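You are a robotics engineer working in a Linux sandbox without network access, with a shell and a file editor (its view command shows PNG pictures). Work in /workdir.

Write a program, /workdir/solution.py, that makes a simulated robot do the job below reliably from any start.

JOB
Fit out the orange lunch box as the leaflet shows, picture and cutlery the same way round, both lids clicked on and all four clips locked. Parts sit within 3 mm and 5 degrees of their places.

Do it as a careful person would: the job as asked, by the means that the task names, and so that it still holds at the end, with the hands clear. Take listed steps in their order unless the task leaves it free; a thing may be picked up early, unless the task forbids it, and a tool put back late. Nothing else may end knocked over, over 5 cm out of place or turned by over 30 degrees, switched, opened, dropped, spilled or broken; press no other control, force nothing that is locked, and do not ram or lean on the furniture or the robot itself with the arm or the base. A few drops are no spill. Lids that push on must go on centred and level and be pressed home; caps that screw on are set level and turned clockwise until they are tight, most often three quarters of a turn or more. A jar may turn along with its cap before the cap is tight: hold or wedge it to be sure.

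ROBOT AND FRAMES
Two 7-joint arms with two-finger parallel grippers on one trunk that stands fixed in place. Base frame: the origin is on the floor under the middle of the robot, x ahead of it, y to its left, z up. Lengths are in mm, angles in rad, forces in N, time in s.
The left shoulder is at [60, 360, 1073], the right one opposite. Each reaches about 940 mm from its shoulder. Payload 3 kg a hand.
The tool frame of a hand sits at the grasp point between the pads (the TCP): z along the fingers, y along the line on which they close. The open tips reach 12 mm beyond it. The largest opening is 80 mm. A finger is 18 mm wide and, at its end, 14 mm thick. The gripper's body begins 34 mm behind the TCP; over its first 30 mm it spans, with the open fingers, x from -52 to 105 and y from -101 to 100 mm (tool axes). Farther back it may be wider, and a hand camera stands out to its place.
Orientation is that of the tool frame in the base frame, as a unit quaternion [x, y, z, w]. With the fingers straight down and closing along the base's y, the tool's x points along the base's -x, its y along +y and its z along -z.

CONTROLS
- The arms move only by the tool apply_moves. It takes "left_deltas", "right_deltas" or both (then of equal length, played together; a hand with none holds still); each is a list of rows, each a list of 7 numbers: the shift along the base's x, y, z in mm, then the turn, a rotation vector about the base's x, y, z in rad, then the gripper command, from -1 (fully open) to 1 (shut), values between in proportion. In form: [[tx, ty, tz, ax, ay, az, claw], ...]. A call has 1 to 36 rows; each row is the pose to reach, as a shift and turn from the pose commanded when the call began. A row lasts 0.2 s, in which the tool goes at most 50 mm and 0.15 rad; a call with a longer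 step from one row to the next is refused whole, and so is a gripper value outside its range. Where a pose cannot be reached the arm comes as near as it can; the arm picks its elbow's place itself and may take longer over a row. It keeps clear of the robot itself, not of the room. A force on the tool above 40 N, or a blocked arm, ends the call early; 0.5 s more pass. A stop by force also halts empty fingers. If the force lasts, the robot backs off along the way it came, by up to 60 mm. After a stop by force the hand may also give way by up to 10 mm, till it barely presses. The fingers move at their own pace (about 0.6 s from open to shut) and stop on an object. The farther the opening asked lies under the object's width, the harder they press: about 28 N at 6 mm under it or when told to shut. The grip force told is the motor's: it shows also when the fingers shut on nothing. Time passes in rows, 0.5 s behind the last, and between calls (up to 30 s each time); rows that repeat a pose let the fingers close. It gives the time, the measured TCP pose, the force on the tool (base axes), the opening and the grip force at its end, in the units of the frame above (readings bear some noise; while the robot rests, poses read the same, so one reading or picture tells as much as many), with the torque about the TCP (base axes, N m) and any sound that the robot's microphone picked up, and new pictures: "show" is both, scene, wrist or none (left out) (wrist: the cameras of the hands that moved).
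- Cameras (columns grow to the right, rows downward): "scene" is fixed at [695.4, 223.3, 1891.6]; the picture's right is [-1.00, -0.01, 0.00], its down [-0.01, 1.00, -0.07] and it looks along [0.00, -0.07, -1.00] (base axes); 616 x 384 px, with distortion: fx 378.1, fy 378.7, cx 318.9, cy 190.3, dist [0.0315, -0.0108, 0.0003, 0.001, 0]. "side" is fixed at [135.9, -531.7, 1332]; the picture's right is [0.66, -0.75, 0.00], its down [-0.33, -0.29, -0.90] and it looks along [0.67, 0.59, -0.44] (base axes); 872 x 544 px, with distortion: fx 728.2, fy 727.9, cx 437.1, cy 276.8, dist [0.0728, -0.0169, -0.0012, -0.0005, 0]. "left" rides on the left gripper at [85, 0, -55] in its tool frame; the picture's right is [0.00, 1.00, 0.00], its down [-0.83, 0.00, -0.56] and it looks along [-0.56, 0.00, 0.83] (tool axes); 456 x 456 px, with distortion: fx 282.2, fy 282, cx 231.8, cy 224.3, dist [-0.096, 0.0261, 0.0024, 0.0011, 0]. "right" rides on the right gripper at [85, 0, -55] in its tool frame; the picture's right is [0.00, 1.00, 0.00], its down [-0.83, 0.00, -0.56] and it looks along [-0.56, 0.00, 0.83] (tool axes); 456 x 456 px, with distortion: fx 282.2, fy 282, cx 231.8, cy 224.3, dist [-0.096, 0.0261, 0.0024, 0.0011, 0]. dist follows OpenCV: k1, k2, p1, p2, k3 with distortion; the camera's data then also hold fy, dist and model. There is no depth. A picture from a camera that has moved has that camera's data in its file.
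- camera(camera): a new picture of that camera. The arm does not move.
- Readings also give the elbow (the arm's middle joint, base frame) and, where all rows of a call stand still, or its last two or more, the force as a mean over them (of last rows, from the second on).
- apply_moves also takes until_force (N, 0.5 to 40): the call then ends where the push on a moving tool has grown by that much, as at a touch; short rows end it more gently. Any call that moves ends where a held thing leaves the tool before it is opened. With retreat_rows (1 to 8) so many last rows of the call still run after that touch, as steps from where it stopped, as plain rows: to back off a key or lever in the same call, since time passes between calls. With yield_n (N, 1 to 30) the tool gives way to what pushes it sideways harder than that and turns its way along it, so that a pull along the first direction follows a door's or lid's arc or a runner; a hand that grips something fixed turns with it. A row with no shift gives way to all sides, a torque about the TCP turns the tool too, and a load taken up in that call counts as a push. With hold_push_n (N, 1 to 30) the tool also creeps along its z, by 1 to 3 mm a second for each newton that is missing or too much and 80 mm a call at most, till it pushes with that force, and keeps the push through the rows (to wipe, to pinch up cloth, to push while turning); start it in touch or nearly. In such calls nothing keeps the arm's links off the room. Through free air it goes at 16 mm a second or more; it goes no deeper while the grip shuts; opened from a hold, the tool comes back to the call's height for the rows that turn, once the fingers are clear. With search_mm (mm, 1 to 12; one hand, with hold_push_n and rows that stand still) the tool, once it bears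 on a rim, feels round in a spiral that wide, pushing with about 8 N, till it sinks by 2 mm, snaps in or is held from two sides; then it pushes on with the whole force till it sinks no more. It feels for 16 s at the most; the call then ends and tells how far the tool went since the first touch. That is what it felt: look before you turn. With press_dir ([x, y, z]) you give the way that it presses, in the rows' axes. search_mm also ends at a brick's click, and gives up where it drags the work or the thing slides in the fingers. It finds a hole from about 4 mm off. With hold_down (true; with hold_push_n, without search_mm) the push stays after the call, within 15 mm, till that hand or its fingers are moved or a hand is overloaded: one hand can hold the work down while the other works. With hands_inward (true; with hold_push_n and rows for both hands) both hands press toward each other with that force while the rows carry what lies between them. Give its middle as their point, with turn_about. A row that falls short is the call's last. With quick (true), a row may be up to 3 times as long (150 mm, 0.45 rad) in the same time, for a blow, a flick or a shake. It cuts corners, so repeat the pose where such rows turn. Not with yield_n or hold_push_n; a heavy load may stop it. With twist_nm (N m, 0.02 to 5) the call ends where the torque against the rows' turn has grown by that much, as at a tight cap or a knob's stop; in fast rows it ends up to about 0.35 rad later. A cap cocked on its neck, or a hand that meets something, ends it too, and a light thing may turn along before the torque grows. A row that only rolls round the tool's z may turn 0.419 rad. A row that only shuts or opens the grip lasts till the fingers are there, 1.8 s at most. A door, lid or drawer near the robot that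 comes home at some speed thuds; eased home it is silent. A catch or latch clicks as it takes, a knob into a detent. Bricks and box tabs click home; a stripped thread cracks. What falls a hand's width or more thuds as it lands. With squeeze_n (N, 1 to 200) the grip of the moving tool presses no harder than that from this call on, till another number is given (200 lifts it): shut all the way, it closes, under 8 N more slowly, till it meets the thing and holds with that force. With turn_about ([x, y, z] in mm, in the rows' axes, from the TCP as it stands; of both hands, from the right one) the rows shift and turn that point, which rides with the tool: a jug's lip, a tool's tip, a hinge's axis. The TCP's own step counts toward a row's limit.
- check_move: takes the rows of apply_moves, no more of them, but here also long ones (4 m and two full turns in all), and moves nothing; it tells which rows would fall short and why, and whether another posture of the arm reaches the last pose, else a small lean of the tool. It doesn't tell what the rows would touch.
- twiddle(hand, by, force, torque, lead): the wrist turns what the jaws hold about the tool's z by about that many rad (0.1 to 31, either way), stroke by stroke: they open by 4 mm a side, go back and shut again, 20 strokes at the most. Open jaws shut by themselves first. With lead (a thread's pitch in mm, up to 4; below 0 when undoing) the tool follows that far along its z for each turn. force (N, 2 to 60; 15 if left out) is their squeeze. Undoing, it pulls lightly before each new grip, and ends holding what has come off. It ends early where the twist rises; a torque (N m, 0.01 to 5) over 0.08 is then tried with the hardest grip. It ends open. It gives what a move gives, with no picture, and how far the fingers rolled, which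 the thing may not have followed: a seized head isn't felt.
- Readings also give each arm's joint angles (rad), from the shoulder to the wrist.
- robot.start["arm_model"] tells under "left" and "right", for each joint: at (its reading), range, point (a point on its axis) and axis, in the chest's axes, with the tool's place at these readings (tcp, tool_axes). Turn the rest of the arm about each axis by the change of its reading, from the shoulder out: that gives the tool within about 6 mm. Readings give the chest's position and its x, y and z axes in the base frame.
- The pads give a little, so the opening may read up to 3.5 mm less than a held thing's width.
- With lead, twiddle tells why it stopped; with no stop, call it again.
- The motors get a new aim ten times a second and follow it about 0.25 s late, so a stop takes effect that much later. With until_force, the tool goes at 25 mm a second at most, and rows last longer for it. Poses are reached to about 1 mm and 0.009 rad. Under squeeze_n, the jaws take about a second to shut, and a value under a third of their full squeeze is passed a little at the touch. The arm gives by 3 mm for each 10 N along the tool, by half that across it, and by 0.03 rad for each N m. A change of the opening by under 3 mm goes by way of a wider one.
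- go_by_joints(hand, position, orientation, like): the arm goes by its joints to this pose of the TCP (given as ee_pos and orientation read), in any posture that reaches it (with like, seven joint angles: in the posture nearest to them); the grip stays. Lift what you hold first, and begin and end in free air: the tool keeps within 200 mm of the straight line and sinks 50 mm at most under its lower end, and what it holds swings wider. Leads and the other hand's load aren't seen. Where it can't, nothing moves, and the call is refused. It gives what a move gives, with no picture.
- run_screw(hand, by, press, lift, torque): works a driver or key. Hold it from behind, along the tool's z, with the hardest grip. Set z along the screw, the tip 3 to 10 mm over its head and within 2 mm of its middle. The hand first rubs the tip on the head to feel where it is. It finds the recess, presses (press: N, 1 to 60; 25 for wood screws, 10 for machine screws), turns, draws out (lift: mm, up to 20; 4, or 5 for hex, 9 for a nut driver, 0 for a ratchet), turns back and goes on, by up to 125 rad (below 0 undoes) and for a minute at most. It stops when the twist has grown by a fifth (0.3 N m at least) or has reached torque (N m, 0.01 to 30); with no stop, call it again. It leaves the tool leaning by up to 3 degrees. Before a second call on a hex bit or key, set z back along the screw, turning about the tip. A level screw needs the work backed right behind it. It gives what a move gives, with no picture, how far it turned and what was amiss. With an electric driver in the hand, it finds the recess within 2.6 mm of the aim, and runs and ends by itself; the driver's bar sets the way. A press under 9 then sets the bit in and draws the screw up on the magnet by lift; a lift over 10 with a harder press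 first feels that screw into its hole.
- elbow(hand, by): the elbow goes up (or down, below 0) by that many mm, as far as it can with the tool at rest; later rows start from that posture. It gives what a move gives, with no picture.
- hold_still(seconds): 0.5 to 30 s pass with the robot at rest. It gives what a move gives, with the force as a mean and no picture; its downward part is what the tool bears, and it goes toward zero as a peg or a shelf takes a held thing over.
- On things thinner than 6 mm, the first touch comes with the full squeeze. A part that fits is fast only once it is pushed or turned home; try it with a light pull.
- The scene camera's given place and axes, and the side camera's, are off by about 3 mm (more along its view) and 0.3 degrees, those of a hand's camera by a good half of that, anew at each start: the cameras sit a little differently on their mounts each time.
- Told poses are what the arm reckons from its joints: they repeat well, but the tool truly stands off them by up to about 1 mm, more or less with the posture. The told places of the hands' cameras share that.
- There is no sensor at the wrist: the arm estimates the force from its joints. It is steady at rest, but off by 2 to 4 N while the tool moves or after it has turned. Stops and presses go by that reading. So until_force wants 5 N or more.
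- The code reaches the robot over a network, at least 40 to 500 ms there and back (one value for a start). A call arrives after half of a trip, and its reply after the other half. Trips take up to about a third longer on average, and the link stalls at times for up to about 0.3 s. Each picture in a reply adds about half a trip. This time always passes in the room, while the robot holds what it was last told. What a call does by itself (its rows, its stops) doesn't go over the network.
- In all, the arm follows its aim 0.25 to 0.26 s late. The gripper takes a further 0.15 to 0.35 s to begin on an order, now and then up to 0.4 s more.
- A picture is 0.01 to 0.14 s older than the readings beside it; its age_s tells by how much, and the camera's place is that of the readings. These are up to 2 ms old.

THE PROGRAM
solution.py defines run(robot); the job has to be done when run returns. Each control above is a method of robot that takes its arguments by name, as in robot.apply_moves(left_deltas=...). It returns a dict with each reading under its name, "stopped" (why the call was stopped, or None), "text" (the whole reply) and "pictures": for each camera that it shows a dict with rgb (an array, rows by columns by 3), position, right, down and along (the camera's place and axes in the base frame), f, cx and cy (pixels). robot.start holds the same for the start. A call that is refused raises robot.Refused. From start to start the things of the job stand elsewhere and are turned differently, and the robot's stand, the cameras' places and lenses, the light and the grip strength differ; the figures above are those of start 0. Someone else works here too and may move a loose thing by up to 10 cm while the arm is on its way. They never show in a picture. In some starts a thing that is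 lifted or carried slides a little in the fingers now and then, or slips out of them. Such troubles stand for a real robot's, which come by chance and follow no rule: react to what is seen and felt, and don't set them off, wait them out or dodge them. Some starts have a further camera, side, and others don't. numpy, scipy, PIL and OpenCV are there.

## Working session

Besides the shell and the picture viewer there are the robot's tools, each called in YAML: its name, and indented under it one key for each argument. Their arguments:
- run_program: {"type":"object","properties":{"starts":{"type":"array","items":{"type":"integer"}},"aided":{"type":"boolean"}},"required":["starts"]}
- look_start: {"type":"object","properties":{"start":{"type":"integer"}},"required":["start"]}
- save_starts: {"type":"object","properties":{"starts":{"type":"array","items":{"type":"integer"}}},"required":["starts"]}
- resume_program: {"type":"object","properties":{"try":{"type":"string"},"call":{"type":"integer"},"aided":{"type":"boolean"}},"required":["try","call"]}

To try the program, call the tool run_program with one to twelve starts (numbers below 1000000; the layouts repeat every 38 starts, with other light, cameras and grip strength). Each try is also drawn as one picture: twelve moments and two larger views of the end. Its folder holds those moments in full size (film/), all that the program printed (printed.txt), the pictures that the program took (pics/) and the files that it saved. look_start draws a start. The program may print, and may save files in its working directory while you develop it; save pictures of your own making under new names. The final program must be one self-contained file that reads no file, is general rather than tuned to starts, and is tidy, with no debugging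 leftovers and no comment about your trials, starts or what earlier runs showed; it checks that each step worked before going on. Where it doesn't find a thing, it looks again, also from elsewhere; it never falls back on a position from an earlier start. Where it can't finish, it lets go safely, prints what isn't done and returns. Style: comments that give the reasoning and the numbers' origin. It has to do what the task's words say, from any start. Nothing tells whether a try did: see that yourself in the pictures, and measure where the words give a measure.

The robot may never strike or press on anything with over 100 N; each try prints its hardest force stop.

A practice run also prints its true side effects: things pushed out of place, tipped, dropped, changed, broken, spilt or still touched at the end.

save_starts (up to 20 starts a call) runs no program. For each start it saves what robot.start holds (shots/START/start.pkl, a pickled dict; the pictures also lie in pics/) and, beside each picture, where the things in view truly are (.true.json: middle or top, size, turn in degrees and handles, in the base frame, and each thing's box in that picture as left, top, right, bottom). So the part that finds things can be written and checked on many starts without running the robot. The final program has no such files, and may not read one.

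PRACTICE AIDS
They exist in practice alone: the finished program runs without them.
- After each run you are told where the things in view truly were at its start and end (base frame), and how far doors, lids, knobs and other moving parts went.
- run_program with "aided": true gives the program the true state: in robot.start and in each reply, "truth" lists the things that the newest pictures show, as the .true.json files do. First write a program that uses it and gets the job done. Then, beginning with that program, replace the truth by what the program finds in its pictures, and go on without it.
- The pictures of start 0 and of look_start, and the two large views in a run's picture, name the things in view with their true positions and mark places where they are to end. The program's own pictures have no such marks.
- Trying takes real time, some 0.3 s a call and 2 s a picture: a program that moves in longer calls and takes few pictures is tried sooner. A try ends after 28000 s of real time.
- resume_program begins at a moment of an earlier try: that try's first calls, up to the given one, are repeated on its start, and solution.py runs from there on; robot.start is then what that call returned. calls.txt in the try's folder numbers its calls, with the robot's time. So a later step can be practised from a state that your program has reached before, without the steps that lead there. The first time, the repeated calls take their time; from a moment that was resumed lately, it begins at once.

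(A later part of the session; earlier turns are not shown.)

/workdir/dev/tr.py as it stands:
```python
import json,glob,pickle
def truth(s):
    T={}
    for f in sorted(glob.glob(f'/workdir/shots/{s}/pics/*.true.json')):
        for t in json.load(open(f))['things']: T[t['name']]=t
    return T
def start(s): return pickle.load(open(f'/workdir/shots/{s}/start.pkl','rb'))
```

View /workdir/dev/m.png

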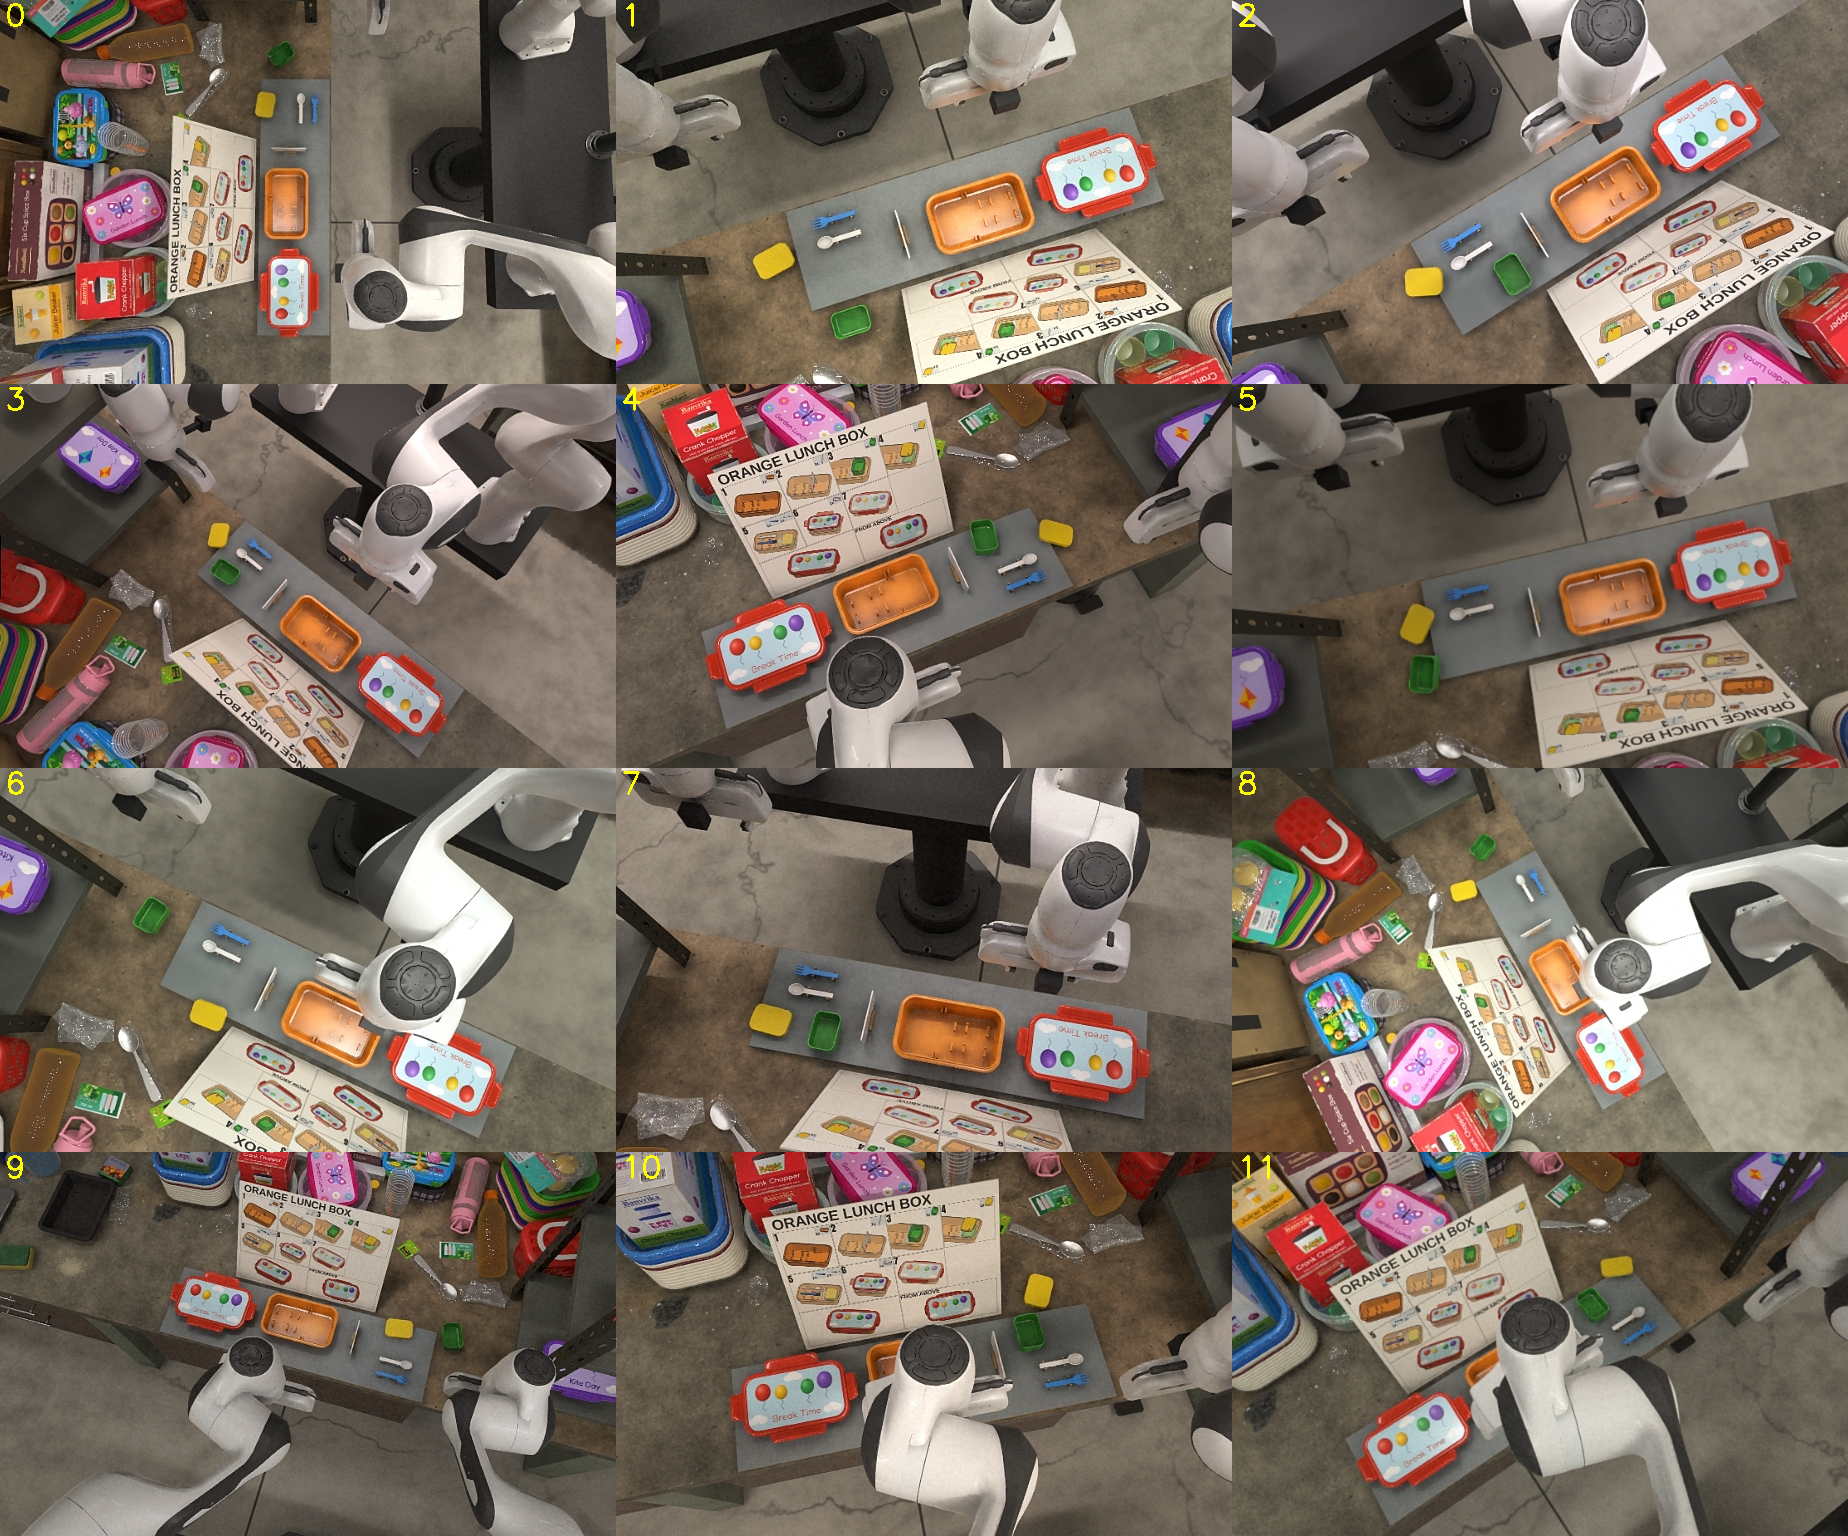

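```bash
cd /workdir/dev; python3 -c "
from tr import *
import numpy as np
for s in range(38):
    T=truth(s); b=np.array(T['orange lunch box']['centre']); b[2]=0
    d=start(s)
    o=[]
    for n in ['small spoon','small fork','purple lunch box','pickle tub','pickle tub lid']:
        if n in T: o.append('%s %s %d'%(n[-5:],(np.array(T[n]['centre'])-b).astype(int)[:2],T[n]['yaw']))
    print(s,b[:2].astype(int),*o,'side' in d['pictures'],d['pictures']['left']['rgb'].shape[:2],d['pictures']['left']['f'],np.array(d['left_ee_pos']).astype(int),np.array(d['right_ee_pos']).astype(int),d['chest position'][2])
print([truth(s).get('polythene bag') for s in range(3)])
print(truth(1)['lunch box leaflet'])
"
```

```text
0 [785 185] spoon [ -38 -285] -90  fork [ -80 -285] -90 h box [  15 -715] -87 e tub [  22 -450] -58 b lid [  69 -297] 171 True (456, 456) 282.2 [ 609  330 1094] [ 577 -252 1094] 1072.9
1 [685 285] spoon [ -38 -285] -90  fork [ -80 -285] -90 h box [  15 -715] -87 e tub [ 127 -307] -180 b lid [ -35 -427] -169 True (456, 456) 282.2 [ 542  316 1128] [ 462 -146 1051] 1072.9
2 [685 185] spoon [ -38 -285] -90  fork [ -80 -285] -90 h box [  15 -715] -87 e tub [  36 -235] -90 b lid [ -44 -392] 152 True (456, 456) 282.2 [ 597  173 1093] [ 487 -212 1095] 1073.0
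3 [635 185] spoon [ -38 -285] -90  fork [ -80 -285] -90 h box [  15 -715] -87 e tub [  31 -309] -175 b lid [ -39 -406] -56 True (456, 456) 282.2 [ 504  211 1096] [ 574 -252 1065] 1072.8
4 [785 135] spoon [ -38 -285] -90  fork [ -80 -285] -90 h box [  15 -715] -87 e tub [  47 -244] -103 b lid [   0 -401] -35 True (456, 456) 282.2 [ 518  207 1060] [ 604 -293 1109] 1072.9
5 [685 135] spoon [ -38 -285] -90  fork [ -80 -285] -90 e tub [  64 -403] -107 b lid [ -38 -402] 53 True (456, 456) 282.2 [ 564  189 1121] [ 415 -249 1091] 1072.9
6 [685 135] spoon [ -38 -285] -90  fork [ -80 -285] -90 h box [  15 -715] -87 e tub [ -44 -462] 84 b lid [  97 -252] 4 True (456, 456) 282.2 [ 624  174 1127] [ 488 -274 1108] 1072.9
7 [685 135] spoon [ -38 -285] -90  fork [ -80 -285] -90 e tub [  36 -235] -90 b lid [  30 -349] -5 True (456, 456) 282.2 [ 619  260 1036] [ 455 -300 1049] 1073.2
8 [635 185] spoon [ -38 -285] -90  fork [ -80 -285] -90 h box [  15 -715] -87 e tub [  11 -460] -68 b lid [ 126 -376] -104 True (456, 456) 282.2 [ 595  240 1118] [ 431 -221 1074] 1073.0
9 [785 185] spoon [ -38 -285] -90  fork [ -80 -285] -90 h box [  15 -715] -87 e tub [  79 -420] 107 b lid [  63 -273] -171 True (456, 456) 282.2 [ 502  160 1101] [ 632 -291 1031] 1073.0
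10 [685 135] spoon [ -38 -285] -90  fork [ -80 -285] -90 h box [  15 -715] -87 e tub [  36 -235] -90 b lid [ 133 -287] 62 True (456, 456) 282.2 [ 532  133 1029] [ 509 -230 1037] 1073.1
11 [785 135] spoon [ -38 -285] -90  fork [ -80 -285] -90 h box [  15 -715] -87 e tub [  36 -235] -90 b lid [  91 -350] 148 True (456, 456) 282.2 [ 628  167 1096] [ 554 -286 1059] 1072.8
12 [735 185] spoon [ -38 -285] -90  fork [ -80 -285] -90 h box [  15 -715] -87 e tub [ -19 -432] -37 b lid [  56 -263] 38 True (456, 456) 282.2 [ 591  269 1095] [ 585 -305 1025] 1073.0
13 [735 185] spoon [ -38 -285] -90  fork [ -80 -285] -90 h box [  15 -715] -87 e tub [ 132 -286] 49 b lid [  14 -393] 132 True (456, 456) 282.2 [ 551  235 1049] [ 549 -210 1060] 1073.1
14 [685  85] spoon [ -38 -285] -90  fork [ -80 -285] -90 h box [  15 -715] -87 e tub [  31 -267] 100 b lid [ -11 -388] 67 True (456, 456) 282.2 [ 502  142 1034] [ 544 -409 1030] 1073.0
15 [785 185] spoon [ -38 -285] -90  fork [ -80 -285] -90 h box [  15 -715] -87 e tub [  36 -235] -90 b lid [  57 -337] -100 True (456, 456) 282.2 [ 615  321 1050] [ 626 -213 1032] 1073.1
16 [685 135] spoon [ -38 -285] -90  fork [ -80 -285] -90 h box [  15 -715] -87 e tub [  36 -235] -90 b lid [  16 -385] -4 True (456, 456) 282.2 [ 584  136 1030] [ 488 -316 1070] 1073.1
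17 [785 135] spoon [ -38 -285] -90  fork [ -80 -285] -90 h box [  15 -715] -87 e tub [  36 -235] -90 b lid [ 123 -335] 61 True (456, 456) 282.2 [ 507  159 1069] [ 570 -304 1067] 1073.1
18 [785 185] spoon [ -38 -285] -90  fork [ -80 -285] -90 h box [  15 -715] -87 e tub [  36 -235] -90 b lid [ -73 -389] 94 True (456, 456) 282.2 [ 602  249 1103] [ 625 -253 1060] 1073.1
19 [685 185] spoon [ -38 -285] -90  fork [ -80 -285] -90 h box [  15 -715] -87 e tub [  36 -235] -90 b lid [ 125 -354] -29 True (456, 456) 282.2 [ 577  223 1109] [ 585 -214 1111] 1073.1
20 [735 135] spoon [ -38 -285] -90  fork [ -80 -285] -90 h box [  15 -715] -87 e tub [  51 -255] -83 b lid [  18 -430] 84 True (456, 456) 282.2 [ 535  173 1031] [ 516 -313 1036] 1072.7
21 [685 185] spoon [ -38 -285] -90  fork [ -80 -285] -90 h box [  15 -715] -87 e tub [  36 -235] -90 b lid [ 115 -318] -59 True (456, 456) 282.2 [ 540  193 1090] [ 610 -272 1119] 1073.2
22 [685 235] spoon [ -38 -285] -90  fork [ -80 -285] -90 h box [  15 -715] -87 e tub [ 104 -256] -173 b lid [ -12 -394] 124 True (456, 456) 282.2 [ 534  194 1095] [ 618 -204 1058] 1073.1
23 [685 235] spoon [ -38 -285] -90  fork [ -80 -285] -90 h box [  15 -715] -87 e tub [  36 -235] -90 b lid [  32 -404] -166 True (456, 456) 282.2 [ 502  226 1108] [ 567 -188 1093] 1072.9
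24 [635 185] spoon [ -38 -285] -90  fork [ -80 -285] -90 h box [  15 -715] -87 e tub [  36 -235] -90 b lid [ -48 -424] -91 True (456, 456) 282.2 [ 593  184 1054] [ 578 -245 1043] 1072.9
25 [685 135] spoon [ -38 -285] -90  fork [ -80 -285] -90 h box [  15 -715] -87 e tub [ 119 -369] 23 b lid [  32 -277] 86 True (456, 456) 282.2 [ 507  163 1068] [ 574 -277 1108] 1073.0
26 [735 185] spoon [ -38 -285] -90  fork [ -80 -285] -90 h box [  15 -715] -87 e tub [   8 -460] -51 b lid [  76 -250] -95 True (456, 456) 282.2 [ 620  241 1091] [ 637 -239 1033] 1073.1
27 [685 135] spoon [ -38 -285] -90  fork [ -80 -285] -90 h box [  15 -715] -87 e tub [ 129 -260] 13 b lid [ -69 -401] -75 True (456, 456) 282.2 [ 569  152 1126] [ 481 -285 1038] 1072.9
28 [685  85] spoon [ -38 -285] -90  fork [ -80 -285] -90 h box [  15 -715] -87 e tub [  36 -235] -90 b lid [ 133 -328] 3 True (456, 456) 282.2 [ 596  190 1046] [ 524 -371 1049] 1073.0
29 [635 135] spoon [ -38 -285] -90  fork [ -80 -285] -90 h box [  15 -715] -87 e tub [  36 -235] -90 b lid [ 133 -371] 165 True (456, 456) 282.2 [ 505  192 1093] [ 430 -285 1096] 1073.1
30 [685  85] spoon [ -38 -285] -90  fork [ -80 -285] -90 h box [  15 -715] -87 e tub [  31 -438] 73 b lid [  36 -325] -90 True (456, 456) 282.2 [ 639  135 1106] [ 540 -307 1083] 1072.9
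31 [685 185] spoon [ -38 -285] -90  fork [ -80 -285] -90 h box [  15 -715] -87 e tub [ 131 -285] -25 b lid [  78 -441] 166 True (456, 456) 282.2 [ 494  221 1050] [ 477 -284 1081] 1073.1
32 [685 135] spoon [ -38 -285] -90  fork [ -80 -285] -90 h box [  15 -715] -87 e tub [  36 -235] -90 b lid [ 118 -317] -87 True (456, 456) 282.2 [ 568  155 1067] [ 573 -261 1059] 1073.1
33 [785 235] spoon [ -38 -285] -90  fork [ -80 -285] -90 h box [  15 -715] -87 e tub [   6 -411] 45 b lid [ 109 -333] -157 True (456, 456) 282.2 [ 585  226 1058] [ 573 -183 1106] 1073.1
34 [785 185] spoon [ -38 -285] -90  fork [ -80 -285] -90 h box [  15 -715] -87 e tub [  36 -235] -90 b lid [  82 -356] -109 True (456, 456) 282.2 [ 577  188 1028] [ 554 -274 1029] 1073.1
35 [785 235] spoon [ -38 -285] -90  fork [ -80 -285] -90 h box [  15 -715] -87 e tub [ 104 -245] 76 b lid [  70 -359] 48 True (456, 456) 282.2 [ 561  256 1021] [ 592 -217 1055] 1073.1
36 [735 185] spoon [ -38 -285] -90  fork [ -80 -285] -90 e tub [  36 -235] -90 b lid [  44 -379] -119 True (456, 456) 282.2 [ 526  231 1018] [ 517 -180 1020] 1073.0
37 [785 135] spoon [ -38 -285] -90  fork [ -80 -285] -90 h box [  15 -715] -87 e tub [ 108 -339] -171 b lid [  18 -376] -177 True (456, 456) 282.2 [ 651  154 1050] [ 541 -261 1023] 1073.1
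[None, None, None]
{'name': 'lunch box leaflet', 'centre': [879.0, 299.0, 893.0], 'size': [420.0, 193.0, 265.0], 'yaw': -90.0, 'tilt': 0, 'foot_top_z': [760.0, 1025.0], 'box': [96, 157, 409, 414]}
```

look_start:
  start: 10

```text
t: 0.0
left_ee_pos: [532.9, 133.5, 1029.4]
left_orientation: [0.0, 1.0, 0.001, 0.0]
left_ft_force: [0.0, 0.0, 0.0]
left_ft_torque: [0.0, 0.0, 0.0]
left_grip_width: 80.0
left_gripper_force: 0.1
left_joint angles: [0.353, -0.023, 0.094, 2.21, 0.002, 0.955, 0.445]
left_elbow: [128.3, 327.1, 1390.9]
right_ee_pos: [509.2, -230.4, 1037.5]
right_orientation: [-0.001, 1.0, 0.0, 0.0]
right_ft_force: [0.0, 0.0, 0.0]
right_ft_torque: [0.0, 0.0, 0.0]
right_grip_width: 80.0
right_gripper_force: 0.2
right_joint angles: [0.161, -0.201, 0.119, 2.386, 0.028, 0.955, 0.258]
right_elbow: [76.1, -348.1, 1399.1]
chest position: [-0.1, 0.2, 1073.1]
chest axes: [[1.0, -0.0002, 0.0], [0.0002, 1.0, 0.0], [0.0, 0.0, 1.0]]
pictures: runs/003_start10/pics/000_scene.png, runs/003_start10/pics/000_right.png, runs/003_start10/pics/000_left.png, runs/003_start10/pics/000_side.png
```

```bash
cd /workdir/dev; python3 -c "
from tr import *
import cv2,numpy as np
ims=[]
for s in [10,16,28,30,24,8]:
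    im=start(s)['pictures']['left']['rgb'][::-1,::-1,::-1].copy()
    ims.append(cv2.resize(im,None,fx=1.4,fy=1.4,interpolation=cv2.INTER_CUBIC))
cv2.imwrite('m.png',np.vstack([np.hstack(ims[i:i+3]) for i in range(0,6,3)]))
"
```

```text
(no output)
```

View /workdir/dev/m.png

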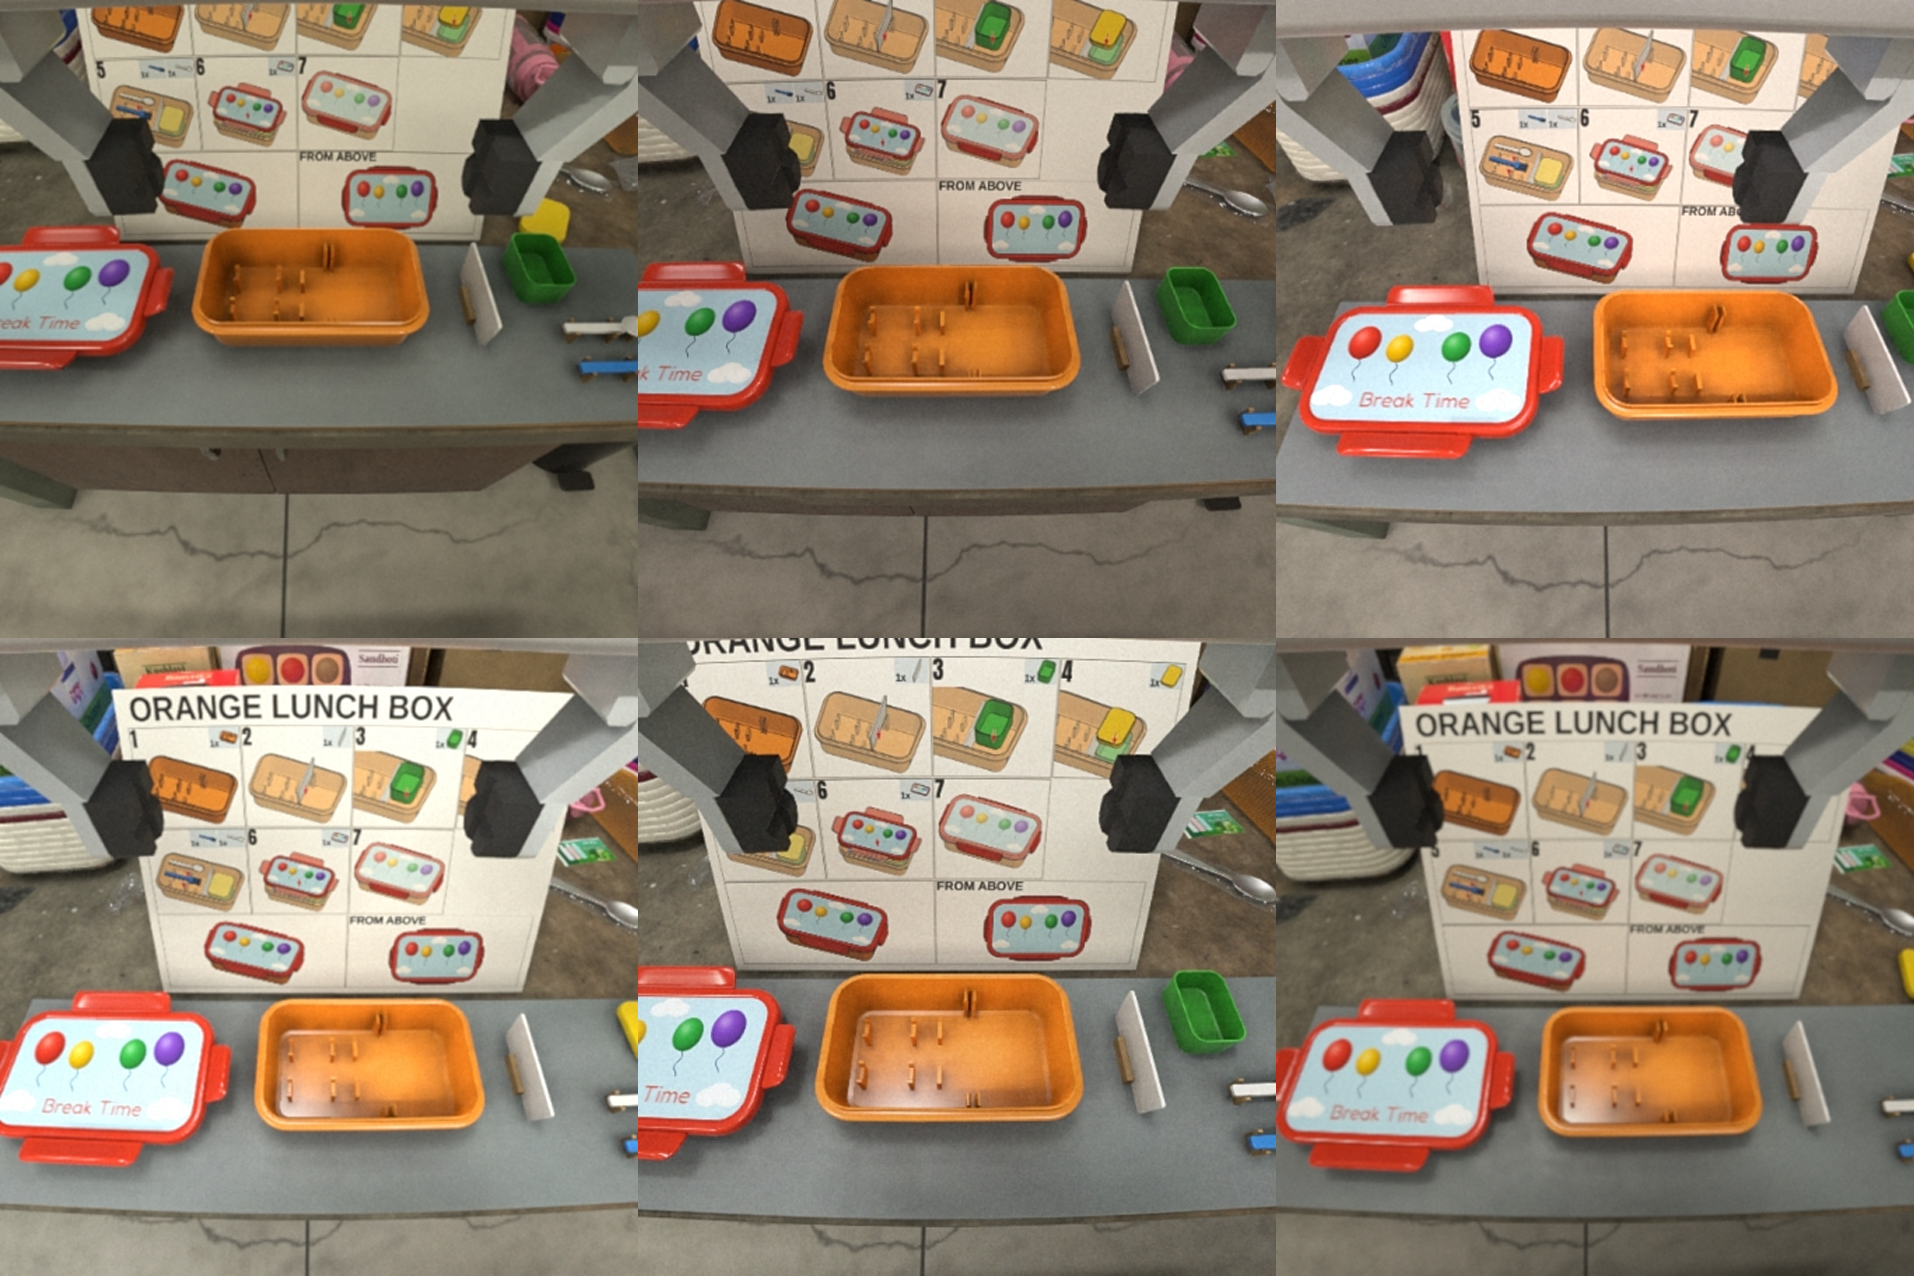

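View /workdir/runs/003_start10/pics/000_side.png

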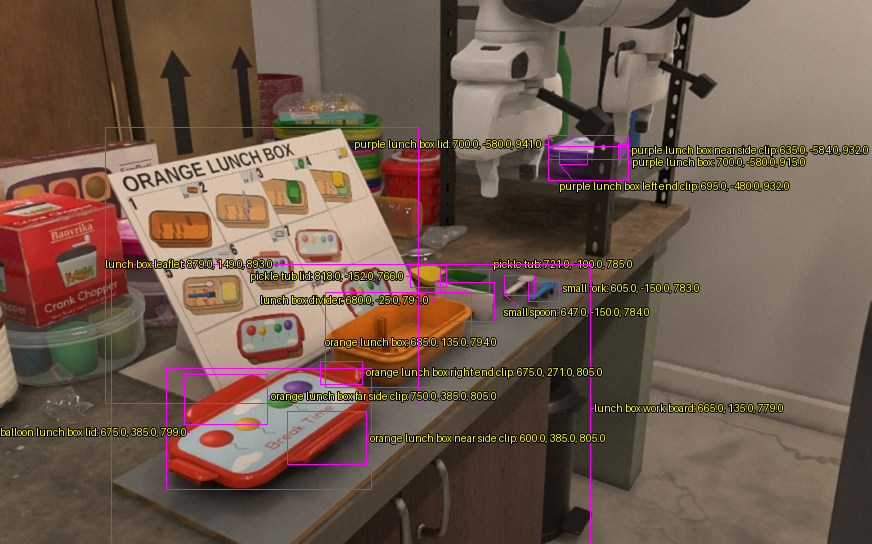

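```bash
cd /workdir; cat > dev/lib0.py <<'E'
import numpy as np, cv2, pickle
from scipy.spatial.transform import Rotation as Rot
DOWN=Rot.from_quat([0,1,0,0])
def ori(yaw=0,pitch=0,roll=0):
    # pitch>0: fingers point forward (camera looks more level); yaw about z
    return Rot.from_euler('z',yaw,degrees=True)*Rot.from_euler('y',-pitch,degrees=True)*Rot.from_euler('x',roll,degrees=True)*DOWN
class B:
    def __init__(s,robot):
        s.r=robot; s.last=robot.start; s.g={h:1-s.last[h+'_grip_width']/40 for h in('left','right')}; s.n=0
        for h in s.g:
            s.g[h]=float(np.clip(s.g[h],-1,1))
            if s.last[h+'_gripper_force']>3: s.g[h]=1
    def pos(s,h): return np.array(s.last[h+'_ee_pos'],float)
    def rot(s,h): return Rot.from_quat(s.last[h+'_orientation'])
    def go(s,h,p=None,R=None,w=None,step=45,hold=0,v=True,**kw):
        d=np.zeros(3) if p is None else np.array(p,float)-s.pos(h)
        rv=np.zeros(3) if R is None else (R*s.rot(h).inv()).as_rotvec()
        if w is not None: s.g[h]=1-w/40
        n=int(max(1,np.ceil(np.linalg.norm(d)/step),np.ceil(np.linalg.norm(rv)/0.14)))
        n=min(n,36-hold)
        rows=[[*(d*(i+1)/n),*(rv*(i+1)/n),s.g[h]] for i in range(n)]
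        rows+=[rows[-1]]*hold
        rows=[[float(x) for x in r] for r in rows]
        s.last=s.r.apply_moves(**{h+'_deltas':rows},**kw)
        if v: s.rep(h,p)
        return s.last
    def rep(s,h,p=None):
        L=s.last
        known=('left_','right_','chest','t:','pictures')
        extra=[l for l in L['text'].split('\n') if not l.startswith(known)]
        print('t',L['t'],h[0],'aim',None if p is None else np.round(p,1),'at',s.pos(h),'F',L[h+'_ft_force'],'T',L[h+'_ft_torque'],'w',L[h+'_grip_width'],L[h+'_gripper_force'],extra)
    def view(s,h,target,dist,R):
        cam=np.array(target,float)-R.apply([-0.5628,0,0.8265])*dist
        p=cam-R.apply([85,0,-55])
        s.go(h,p,R)
        return s.r.camera(camera=h)
E
cat dev/lib0.py > solution.py; cat >> solution.py <<'E'
def run(robot):
    b=B(robot)
    X,Y=685,135
    # leaflet
    up=np.array([0.45,0,0.89]); o=np.array([783,149,760.])
    R=ori(0,28)
    b.go('right',[480,-330,1050])
    b.view('left',o+up*170,300,R)
    for v,u in [(215,150),(215,50),(215,-50),(215,-150),(130,-50),(130,50),(130,150),(50,100),(50,-100)]:
        b.view('left',o+up*v+[0,u,0],135 if v>100 else 160,R if v>100 else ori(0,15))
    b.go('left',[600,135,950],ori())
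    b.view('left',[X,Y,790],190,ori(0,-30))
    b.view('left',[X,Y+45,780],150,ori(0,-30))
    b.view('left',[X,Y-45,780],150,ori(0,-30))
    b.view('left',[X,Y+45,780],150,ori(0,0))
    b.view('left',[X,Y-45,780],150,ori(0,0))
    b.view('left',[X-10,Y+250,800],200,ori(0,-30))
    b.view('left',[X-50,Y+250,800],150,ori(0,0))
    b.view('left',[X-70,Y+250,800],170,ori(0,40))
    b.view('left',[X-70,Y+125,800],170,ori(0,40))
    b.view('left',[X-60,Y,800],170,ori(0,40))
    b.go('left',[550,350,1000],ori())
    b.view('right',[X-5,Y-160,790],160,ori(0,-30))
    b.view('right',[X-60,Y-285,785],130,ori(0,-30))
    b.view('right',[X-60,Y-285,785],140,ori(0,20))
    b.view('right',[X+36,Y-235,790],140,ori(0,0))
    b.view('right',[818,-152,770],140,ori(0,0))
    b.go('right',[650,-150,920],ori())
    b.view('right',[X-5,Y-160,790],150,ori(80,10))
    b.view('right',[X-60,Y-285,785],140,ori(80,10))
    b.go('right',[550,-250,1000],ori())
    print(b.last['text'])
E
```

```text
(no output)
```

run_program:
  starts: [10]
  aided: true

```text
start 10: the program ran to its end; ended at 66 s after 59 calls; force stops 0; side effects: none; picture: runs/004_start10/film.png
truly, at the start (base frame, mm): lunch box divider middle [680.0, -25.0, 791.0], turned -90.0 degrees; pickle tub middle [721.0, -100.0, 785.0], turned -90.0 degrees; small spoon middle [647.0, -150.0, 784.0], turned -90.0 degrees; small fork middle [605.0, -150.0, 783.0], turned -90.0 degrees; pickle tub lid middle [818.0, -152.0, 766.0], turned 62.0 degrees; balloon lunch box lid middle [675.0, 385.0, 799.0], turned -90.0 degrees; orange lunch box middle [685.0, 135.0, 794.0], turned -90.0 degrees; lunch box work board middle [665.0, 135.0, 779.0], turned -90.0 degrees; orange lunch box right end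 clip middle [675.0, 271.0, 805.0], turned to 110.0 degrees (shut 0.0, open 110.0); purple lunch box left end clip middle [695.0, -480.0, 932.0], turned to -0.0 degrees (shut 0.0, open 110.0); orange lunch box near side clip middle [600.0, 385.0, 805.0], turned to 110.0 degrees (shut 0.0, open 110.0); lunch box leaflet middle [879.0, 149.0, 893.0], turned -90.0 degrees; purple lunch box near side clip middle [635.0, -584.0, 932.0], turned to -0.0 degrees (shut 0.0, open 110.0); orange lunch box far side clip middle [750.0, 385.0, 805.0], turned to 110.0 degrees (shut 0.0, open 110.0); purple lunch box lid middle [700.0, -580.0, 941.0], turned -87.0 degrees; purple lunch box middle [700.0, -580.0, 915.0], turned -87.0 degrees
truly, at the end (base frame, mm): lunch box divider middle [680.0, -25.0, 791.0], turned -90.0 degrees; pickle tub middle [721.0, -100.0, 785.0], turned -90.0 degrees; small spoon middle [647.0, -150.0, 784.0], turned -90.0 degrees; small fork middle [605.0, -150.0, 783.0], turned -90.0 degrees; pickle tub lid middle [818.0, -152.0, 766.0], turned 62.0 degrees; balloon lunch box lid middle [675.0, 385.0, 799.0], turned -90.0 degrees; orange lunch box near side clip middle [600.0, 385.0, 805.0], turned to 110.0 degrees (shut 0.0, open 110.0); orange lunch box right end clip middle [675.0, 271.0, 805.0], turned to 110.0 degrees (shut 0.0, open 110.0); orange lunch box left end clip middle [675.0, 498.0, 805.0], turned to 110.0 degrees (shut 0.0, open 110.0); purple lunch box left end clip middle [695.0, -480.0, 932.0], turned to -0.0 degrees (shut 0.0, open 110.0); orange lunch box far side clip middle [750.0, 385.0, 805.0], turned to 110.0 degrees (shut 0.0, open 110.0); lunch box work board middle [665.0, 135.0, 779.0], turned -90.0 degrees; orange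 lunch box middle [685.0, 135.0, 794.0], turned -90.0 degrees; purple lunch box near side clip middle [635.0, -584.0, 932.0], turned to -0.0 degrees (shut 0.0, open 110.0); purple lunch box lid middle [700.0, -580.0, 941.0], turned -87.0 degrees; purple lunch box middle [700.0, -580.0, 915.0], turned -87.0 degrees
truly, parts that move: orange lunch box right end clip turns from 0 (shut) to 110 (open) degrees: 110 at the start, 110 to 110 on the way, 110 at the end; purple lunch box left end clip turns from 0 (shut) to 110 (open) degrees: -0 at the start, -0 to -0 on the way, -0 at the end; orange lunch box near side clip turns from 0 (shut) to 110 (open) degrees: 110 at the start, 110 to 110 on the way, 110 at the end; purple lunch box near side clip turns from 0 (shut) to 110 (open) degrees: -0 at the start, -0 to -0 on the way, -0 at the end; orange lunch box far side clip turns from 0 (shut) to 110 (open) degrees: 110 at the start, 110 to 110 on the way, 110 at the end; red chopper carton flap turns from 0 (shut) to 165 (open) degrees: -0 at the start, -0 to -0 on the way, -0 at the end; pink lunch box near side clip turns from 0 (shut) to 110 (open) degrees: -0 at the start, -0 to -0 on the way, -0 at the end; pink lunch box far side clip turns from 0 (shut) to 110 (open) degrees: -0 at the start, -0 to -0 on the way, -0 at the end
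6 871.5] F [1.1, 0.6, -0.5] T [-0.25, 0.24, 0.0] w 80.0 0.1 ['right hand out of reach, approached as far as the arm can: row 10 (row 10: the arm is stretched; short by 31.0 mm and 0.035 rad)', "right joints allow a turn about the tool's z of: [1.571, -4.189]"]
t 49.9 r aim [ 661.5 -150.   824.5] at [ 660.6 -149.9  826.5] F [0.0, 0.8, 0.8] T [-0.15, 0.03, -0.12] w 80.0 0.0 ["right joints allow a turn about the tool's z of: [1.92, -4.363]"]
t 52.2 r aim [ 610.1 -150.   844.2] at [ 610.3 -149.6  843.6] F [-0.6, -0.1, 0.9] T [-0.1, -0.08, -0.08] w 80.0 0.0 ["right joints allow a turn about the tool's z of: [2.443, -4.887]"]
t 53.5 r aim [ 727.2 -100.   850.7] at [ 727.6 -100.5  849.8] F [0.3, 0.8, 0.5] T [-0.16, -0.07, -0.12] w 80.0 0.1 ["right joints allow a turn about the tool's z of: [2.094, -4.363]"]
t 55.0 r aim [ 824.2 -152.   830.7] at [ 824.3 -152.3  830.8] F [0.4, 0.0, 0.2] T [-0.1, -0.09, -0.01] w 80.0 0.0 ["right joints allow a turn about the tool's z of: [1.92, -4.189]"]
t 57.6 r aim [ 650 -150  920] at [ 650.1 -148.9  920.3] F [1.2, -0.5, 0.2] T [0.01, 0.0, -0.09] w 80.0 0.0 ["right joints allow a turn about the tool's z of: [2.269, -4.538]"]
t 61.2 r aim [678.  -36.2 858. ] at [678.  -36.9 857.8] F [-0.1, 1.3, -2.9] T [-0.02, -0.26, 0.05] w 80.0 0.1 ["right joints allow a turn about the tool's z of: [3.491, -3.142]"]
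t 62.5 r aim [ 624.2 -154.4  845.9] at [ 623.4 -154.9  846.6] F [0.9, 2.1, -3.0] T [-0.13, -0.14, 0.07] w 80.0 0.0 ["right joints allow a turn about the tool's z of: [3.84, -3.142]"]
t 65.5 r aim [ 550 -250 1000] at [ 550.4 -249.5  999.8] F [-0.6, 0.8, -0.4] T [-0.2, -0.09, -0.12] w 80.0 0.1 ["right joints allow a turn about the tool's z of: [1.745, -3.84]"]
t: 65.5
left_ee_pos: [550.1, 348.1, 999.6]
left_orientation: [0.0, 1.0, -0.001, 0.002]
left_ft_force: [-1.0, -1.0, -0.2]
left_ft_torque: [0.16, 0.01, -0.09]
left_grip_width: 80.0
left_gripper_force: 0.2
left_joint angles: [1.681, 0.586, -1.735, 2.32, 0.686, 1.044, -0.476]
left_elbow: [123.1, 189.1, 1344.0]
right_ee_pos: [550.4, -249.5, 999.8]
right_orientation: [0.003, 1.0, -0.001, 0.002]
right_ft_force: [-0.6, 0.8, -0.4]
right_ft_torque: [-0.2, -0.09, -0.12]
right_grip_width: 80.0
right_gripper_force: 0.1
right_joint angles: [-0.093, -0.047, 0.314, 2.32, 0.016, 0.864, 0.216]
right_elbow: [124.9, -341.0, 1392.0]
right joints allow a turn about the tool's z of: [1.745, -3.84]
chest position: [0.0, 0.2, 1073.1]
chest axes: [[1.0, 0.0, -0.0001], [0.0, 1.0, 0.0], [0.0001, 0.0, 1.0]]
```

```bash
cd /workdir; ls runs/004_start10 runs/004_start10/pics | grep -v json| tr '\n' ' '; cat > dev/mont.py <<'E'
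import sys,cv2,numpy as np,glob,os
def mont(files,cols=3,scale=1.0,flip=True,out='/workdir/dev/m.png'):
    ims=[]
    for f in files:
        im=cv2.imread(f) if isinstance(f,str) else f
        if flip and im.shape[0]==im.shape[1]: im=im[::-1,::-1]
        im=cv2.resize(im,None,fx=scale,fy=scale,interpolation=cv2.INTER_CUBIC if scale>1 else cv2.INTER_AREA)
        if isinstance(f,str): cv2.putText(im,os.path.basename(f)[:-4],(3,14),0,0.5,(0,255,255),1)
        ims.append(im)
    H=max(i.shape[0] for i in ims);W=max(i.shape[1] for i in ims)
    ims=[cv2.copyMakeBorder(i,0,H-i.shape[0],0,W-i.shape[1],0) for i in ims]
    cols=min(cols,len(ims))
    while len(ims)%cols: ims.append(ims[0]*0)
    cv2.imwrite(out,np.vstack([np.hstack(ims[i:i+cols]) for i in range(0,len(ims),cols)]))
if __name__=='__main__':
    mont(sys.argv[3:],int(sys.argv[1]),float(sys.argv[2]))
E
F=($(ls runs/004_start10/pics/*.png | grep -v 000_)); python3 dev/mont.py 3 1.3 ${F[@]:1:6}; grep -c reach runs/004_start10/printed.txt;  grep reach runs/004_start10/printed.txt | cut -c1-300
```

```text
runs/004_start10: calls.txt film film.png pics printed.txt solution.py  runs/004_start10/pics: 000_left.png 000_right.png 000_scene.png 000_side.png 003_left.png 006_left.png 008_left.png 010_left.png 013_left.png 015_left.png 017_left.png 020_left.png 022_left.png 024_left.png 028_left.png 030_left.png 032_left.png 035_left.png 037_left.png 039_left.png 042_left.png 044_left.png 047_left.png 049_left.png 053_right.png 055_right.png 057_right.png 060_right.png 062_right.png 066_right.png 068_right.png 2
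t 26.9 l aim [720.   90.  839.4] at [718.4 129.8 839.3] F [0.1, -1.6, 0.4] T [0.26, 0.01, -0.25] w 80.0 0.1 ['left hand out of reach, approached as far as the arm can: row 2 (row 2: the arm is stretched; short by 11.0 mm and 0.0 rad)', "left joints allow a turn about the tool's z of: [4.014, -1.745]
t 48.0 r aim [714.2 -25.  859.4] at [697.6 -46.6 871.5] F [1.1, 0.6, -0.5] T [-0.25, 0.24, 0.0] w 80.0 0.1 ['right hand out of reach, approached as far as the arm can: row 10 (row 10: the arm is stretched; short by 31.0 mm and 0.035 rad)', "right joints allow a turn about the tool's z of: [1.571, -4
```

View /workdir/dev/m.png

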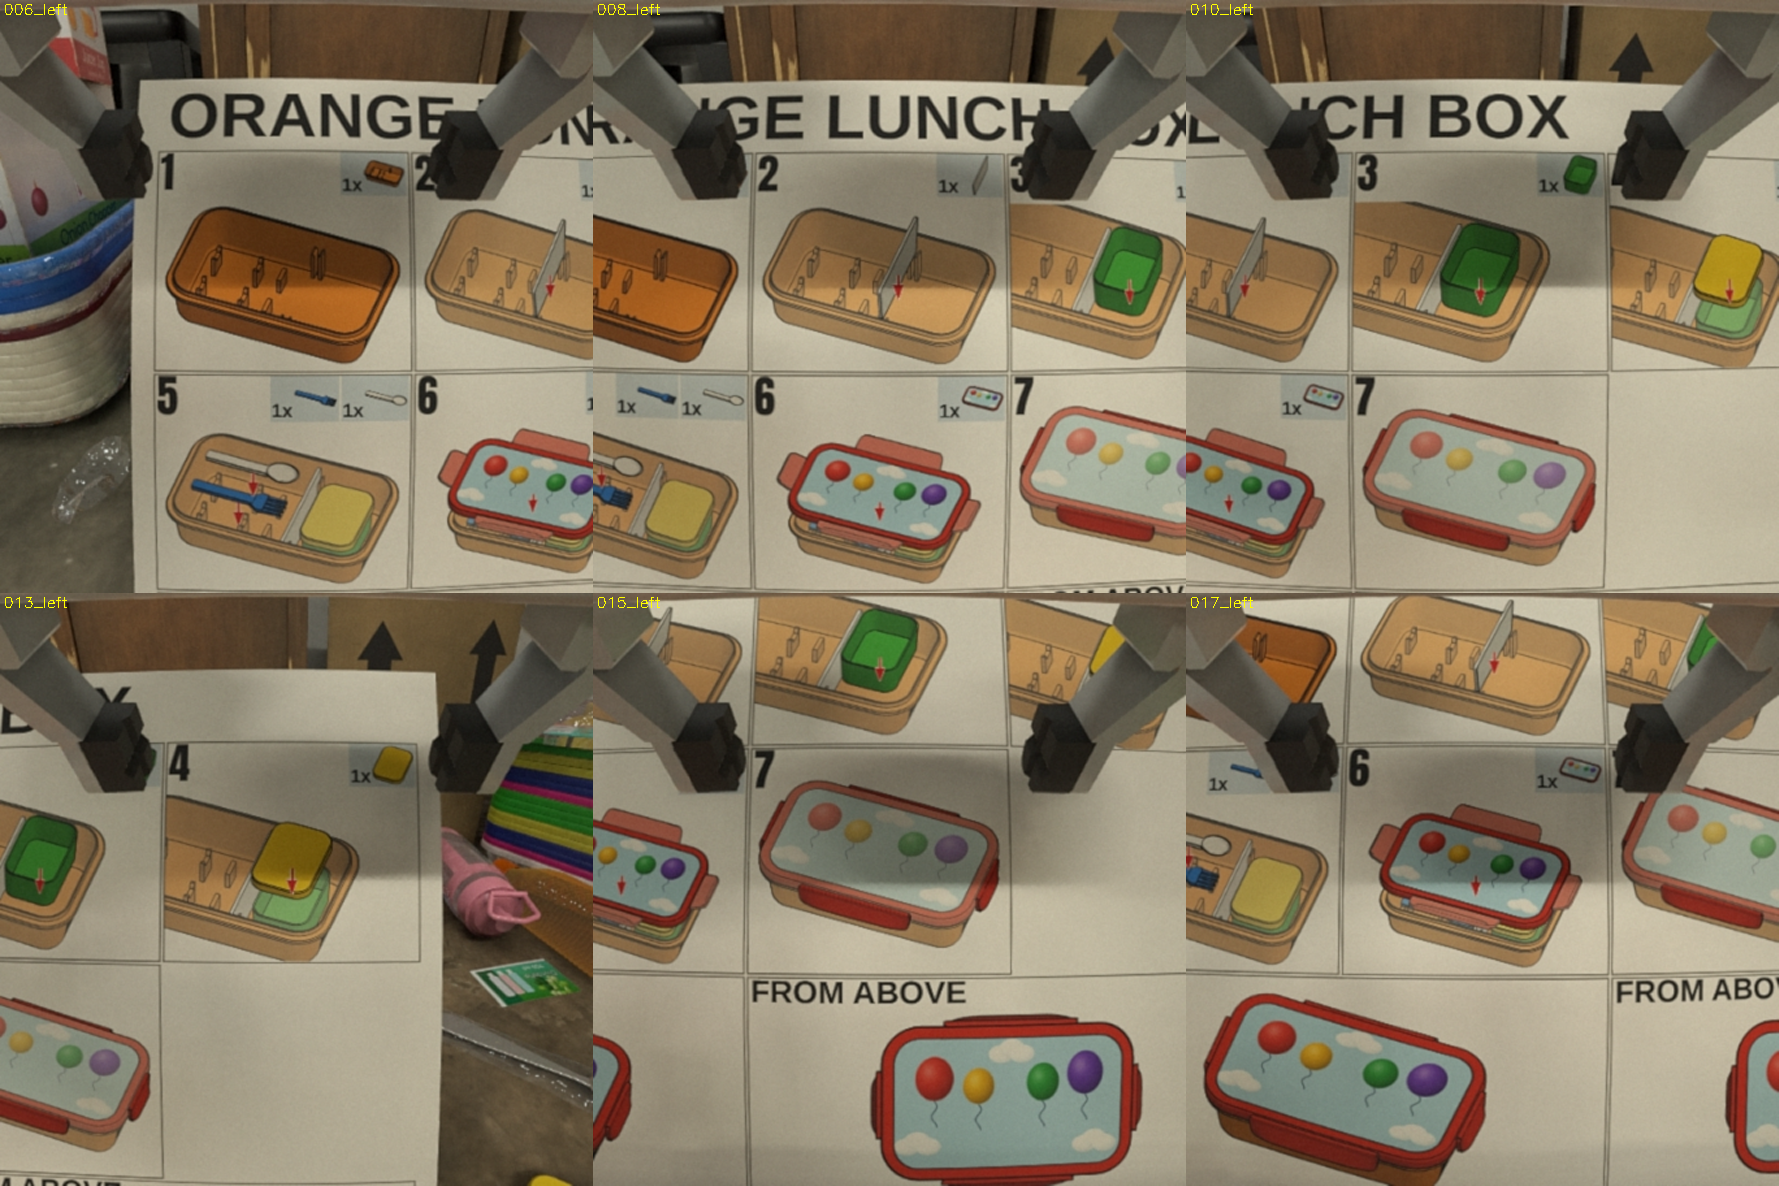

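```bash
cd /workdir; P=runs/004_start10/pics; python3 dev/mont.py 3 1.4 $P/{028,030,035,037,039,042,044,047,049}_left.png; cp dev/m.png dev/m1.png; python3 dev/mont.py 3 1.4 $P/{055,057,060,062,066,068}_right.png
```

```text
(no output)
```

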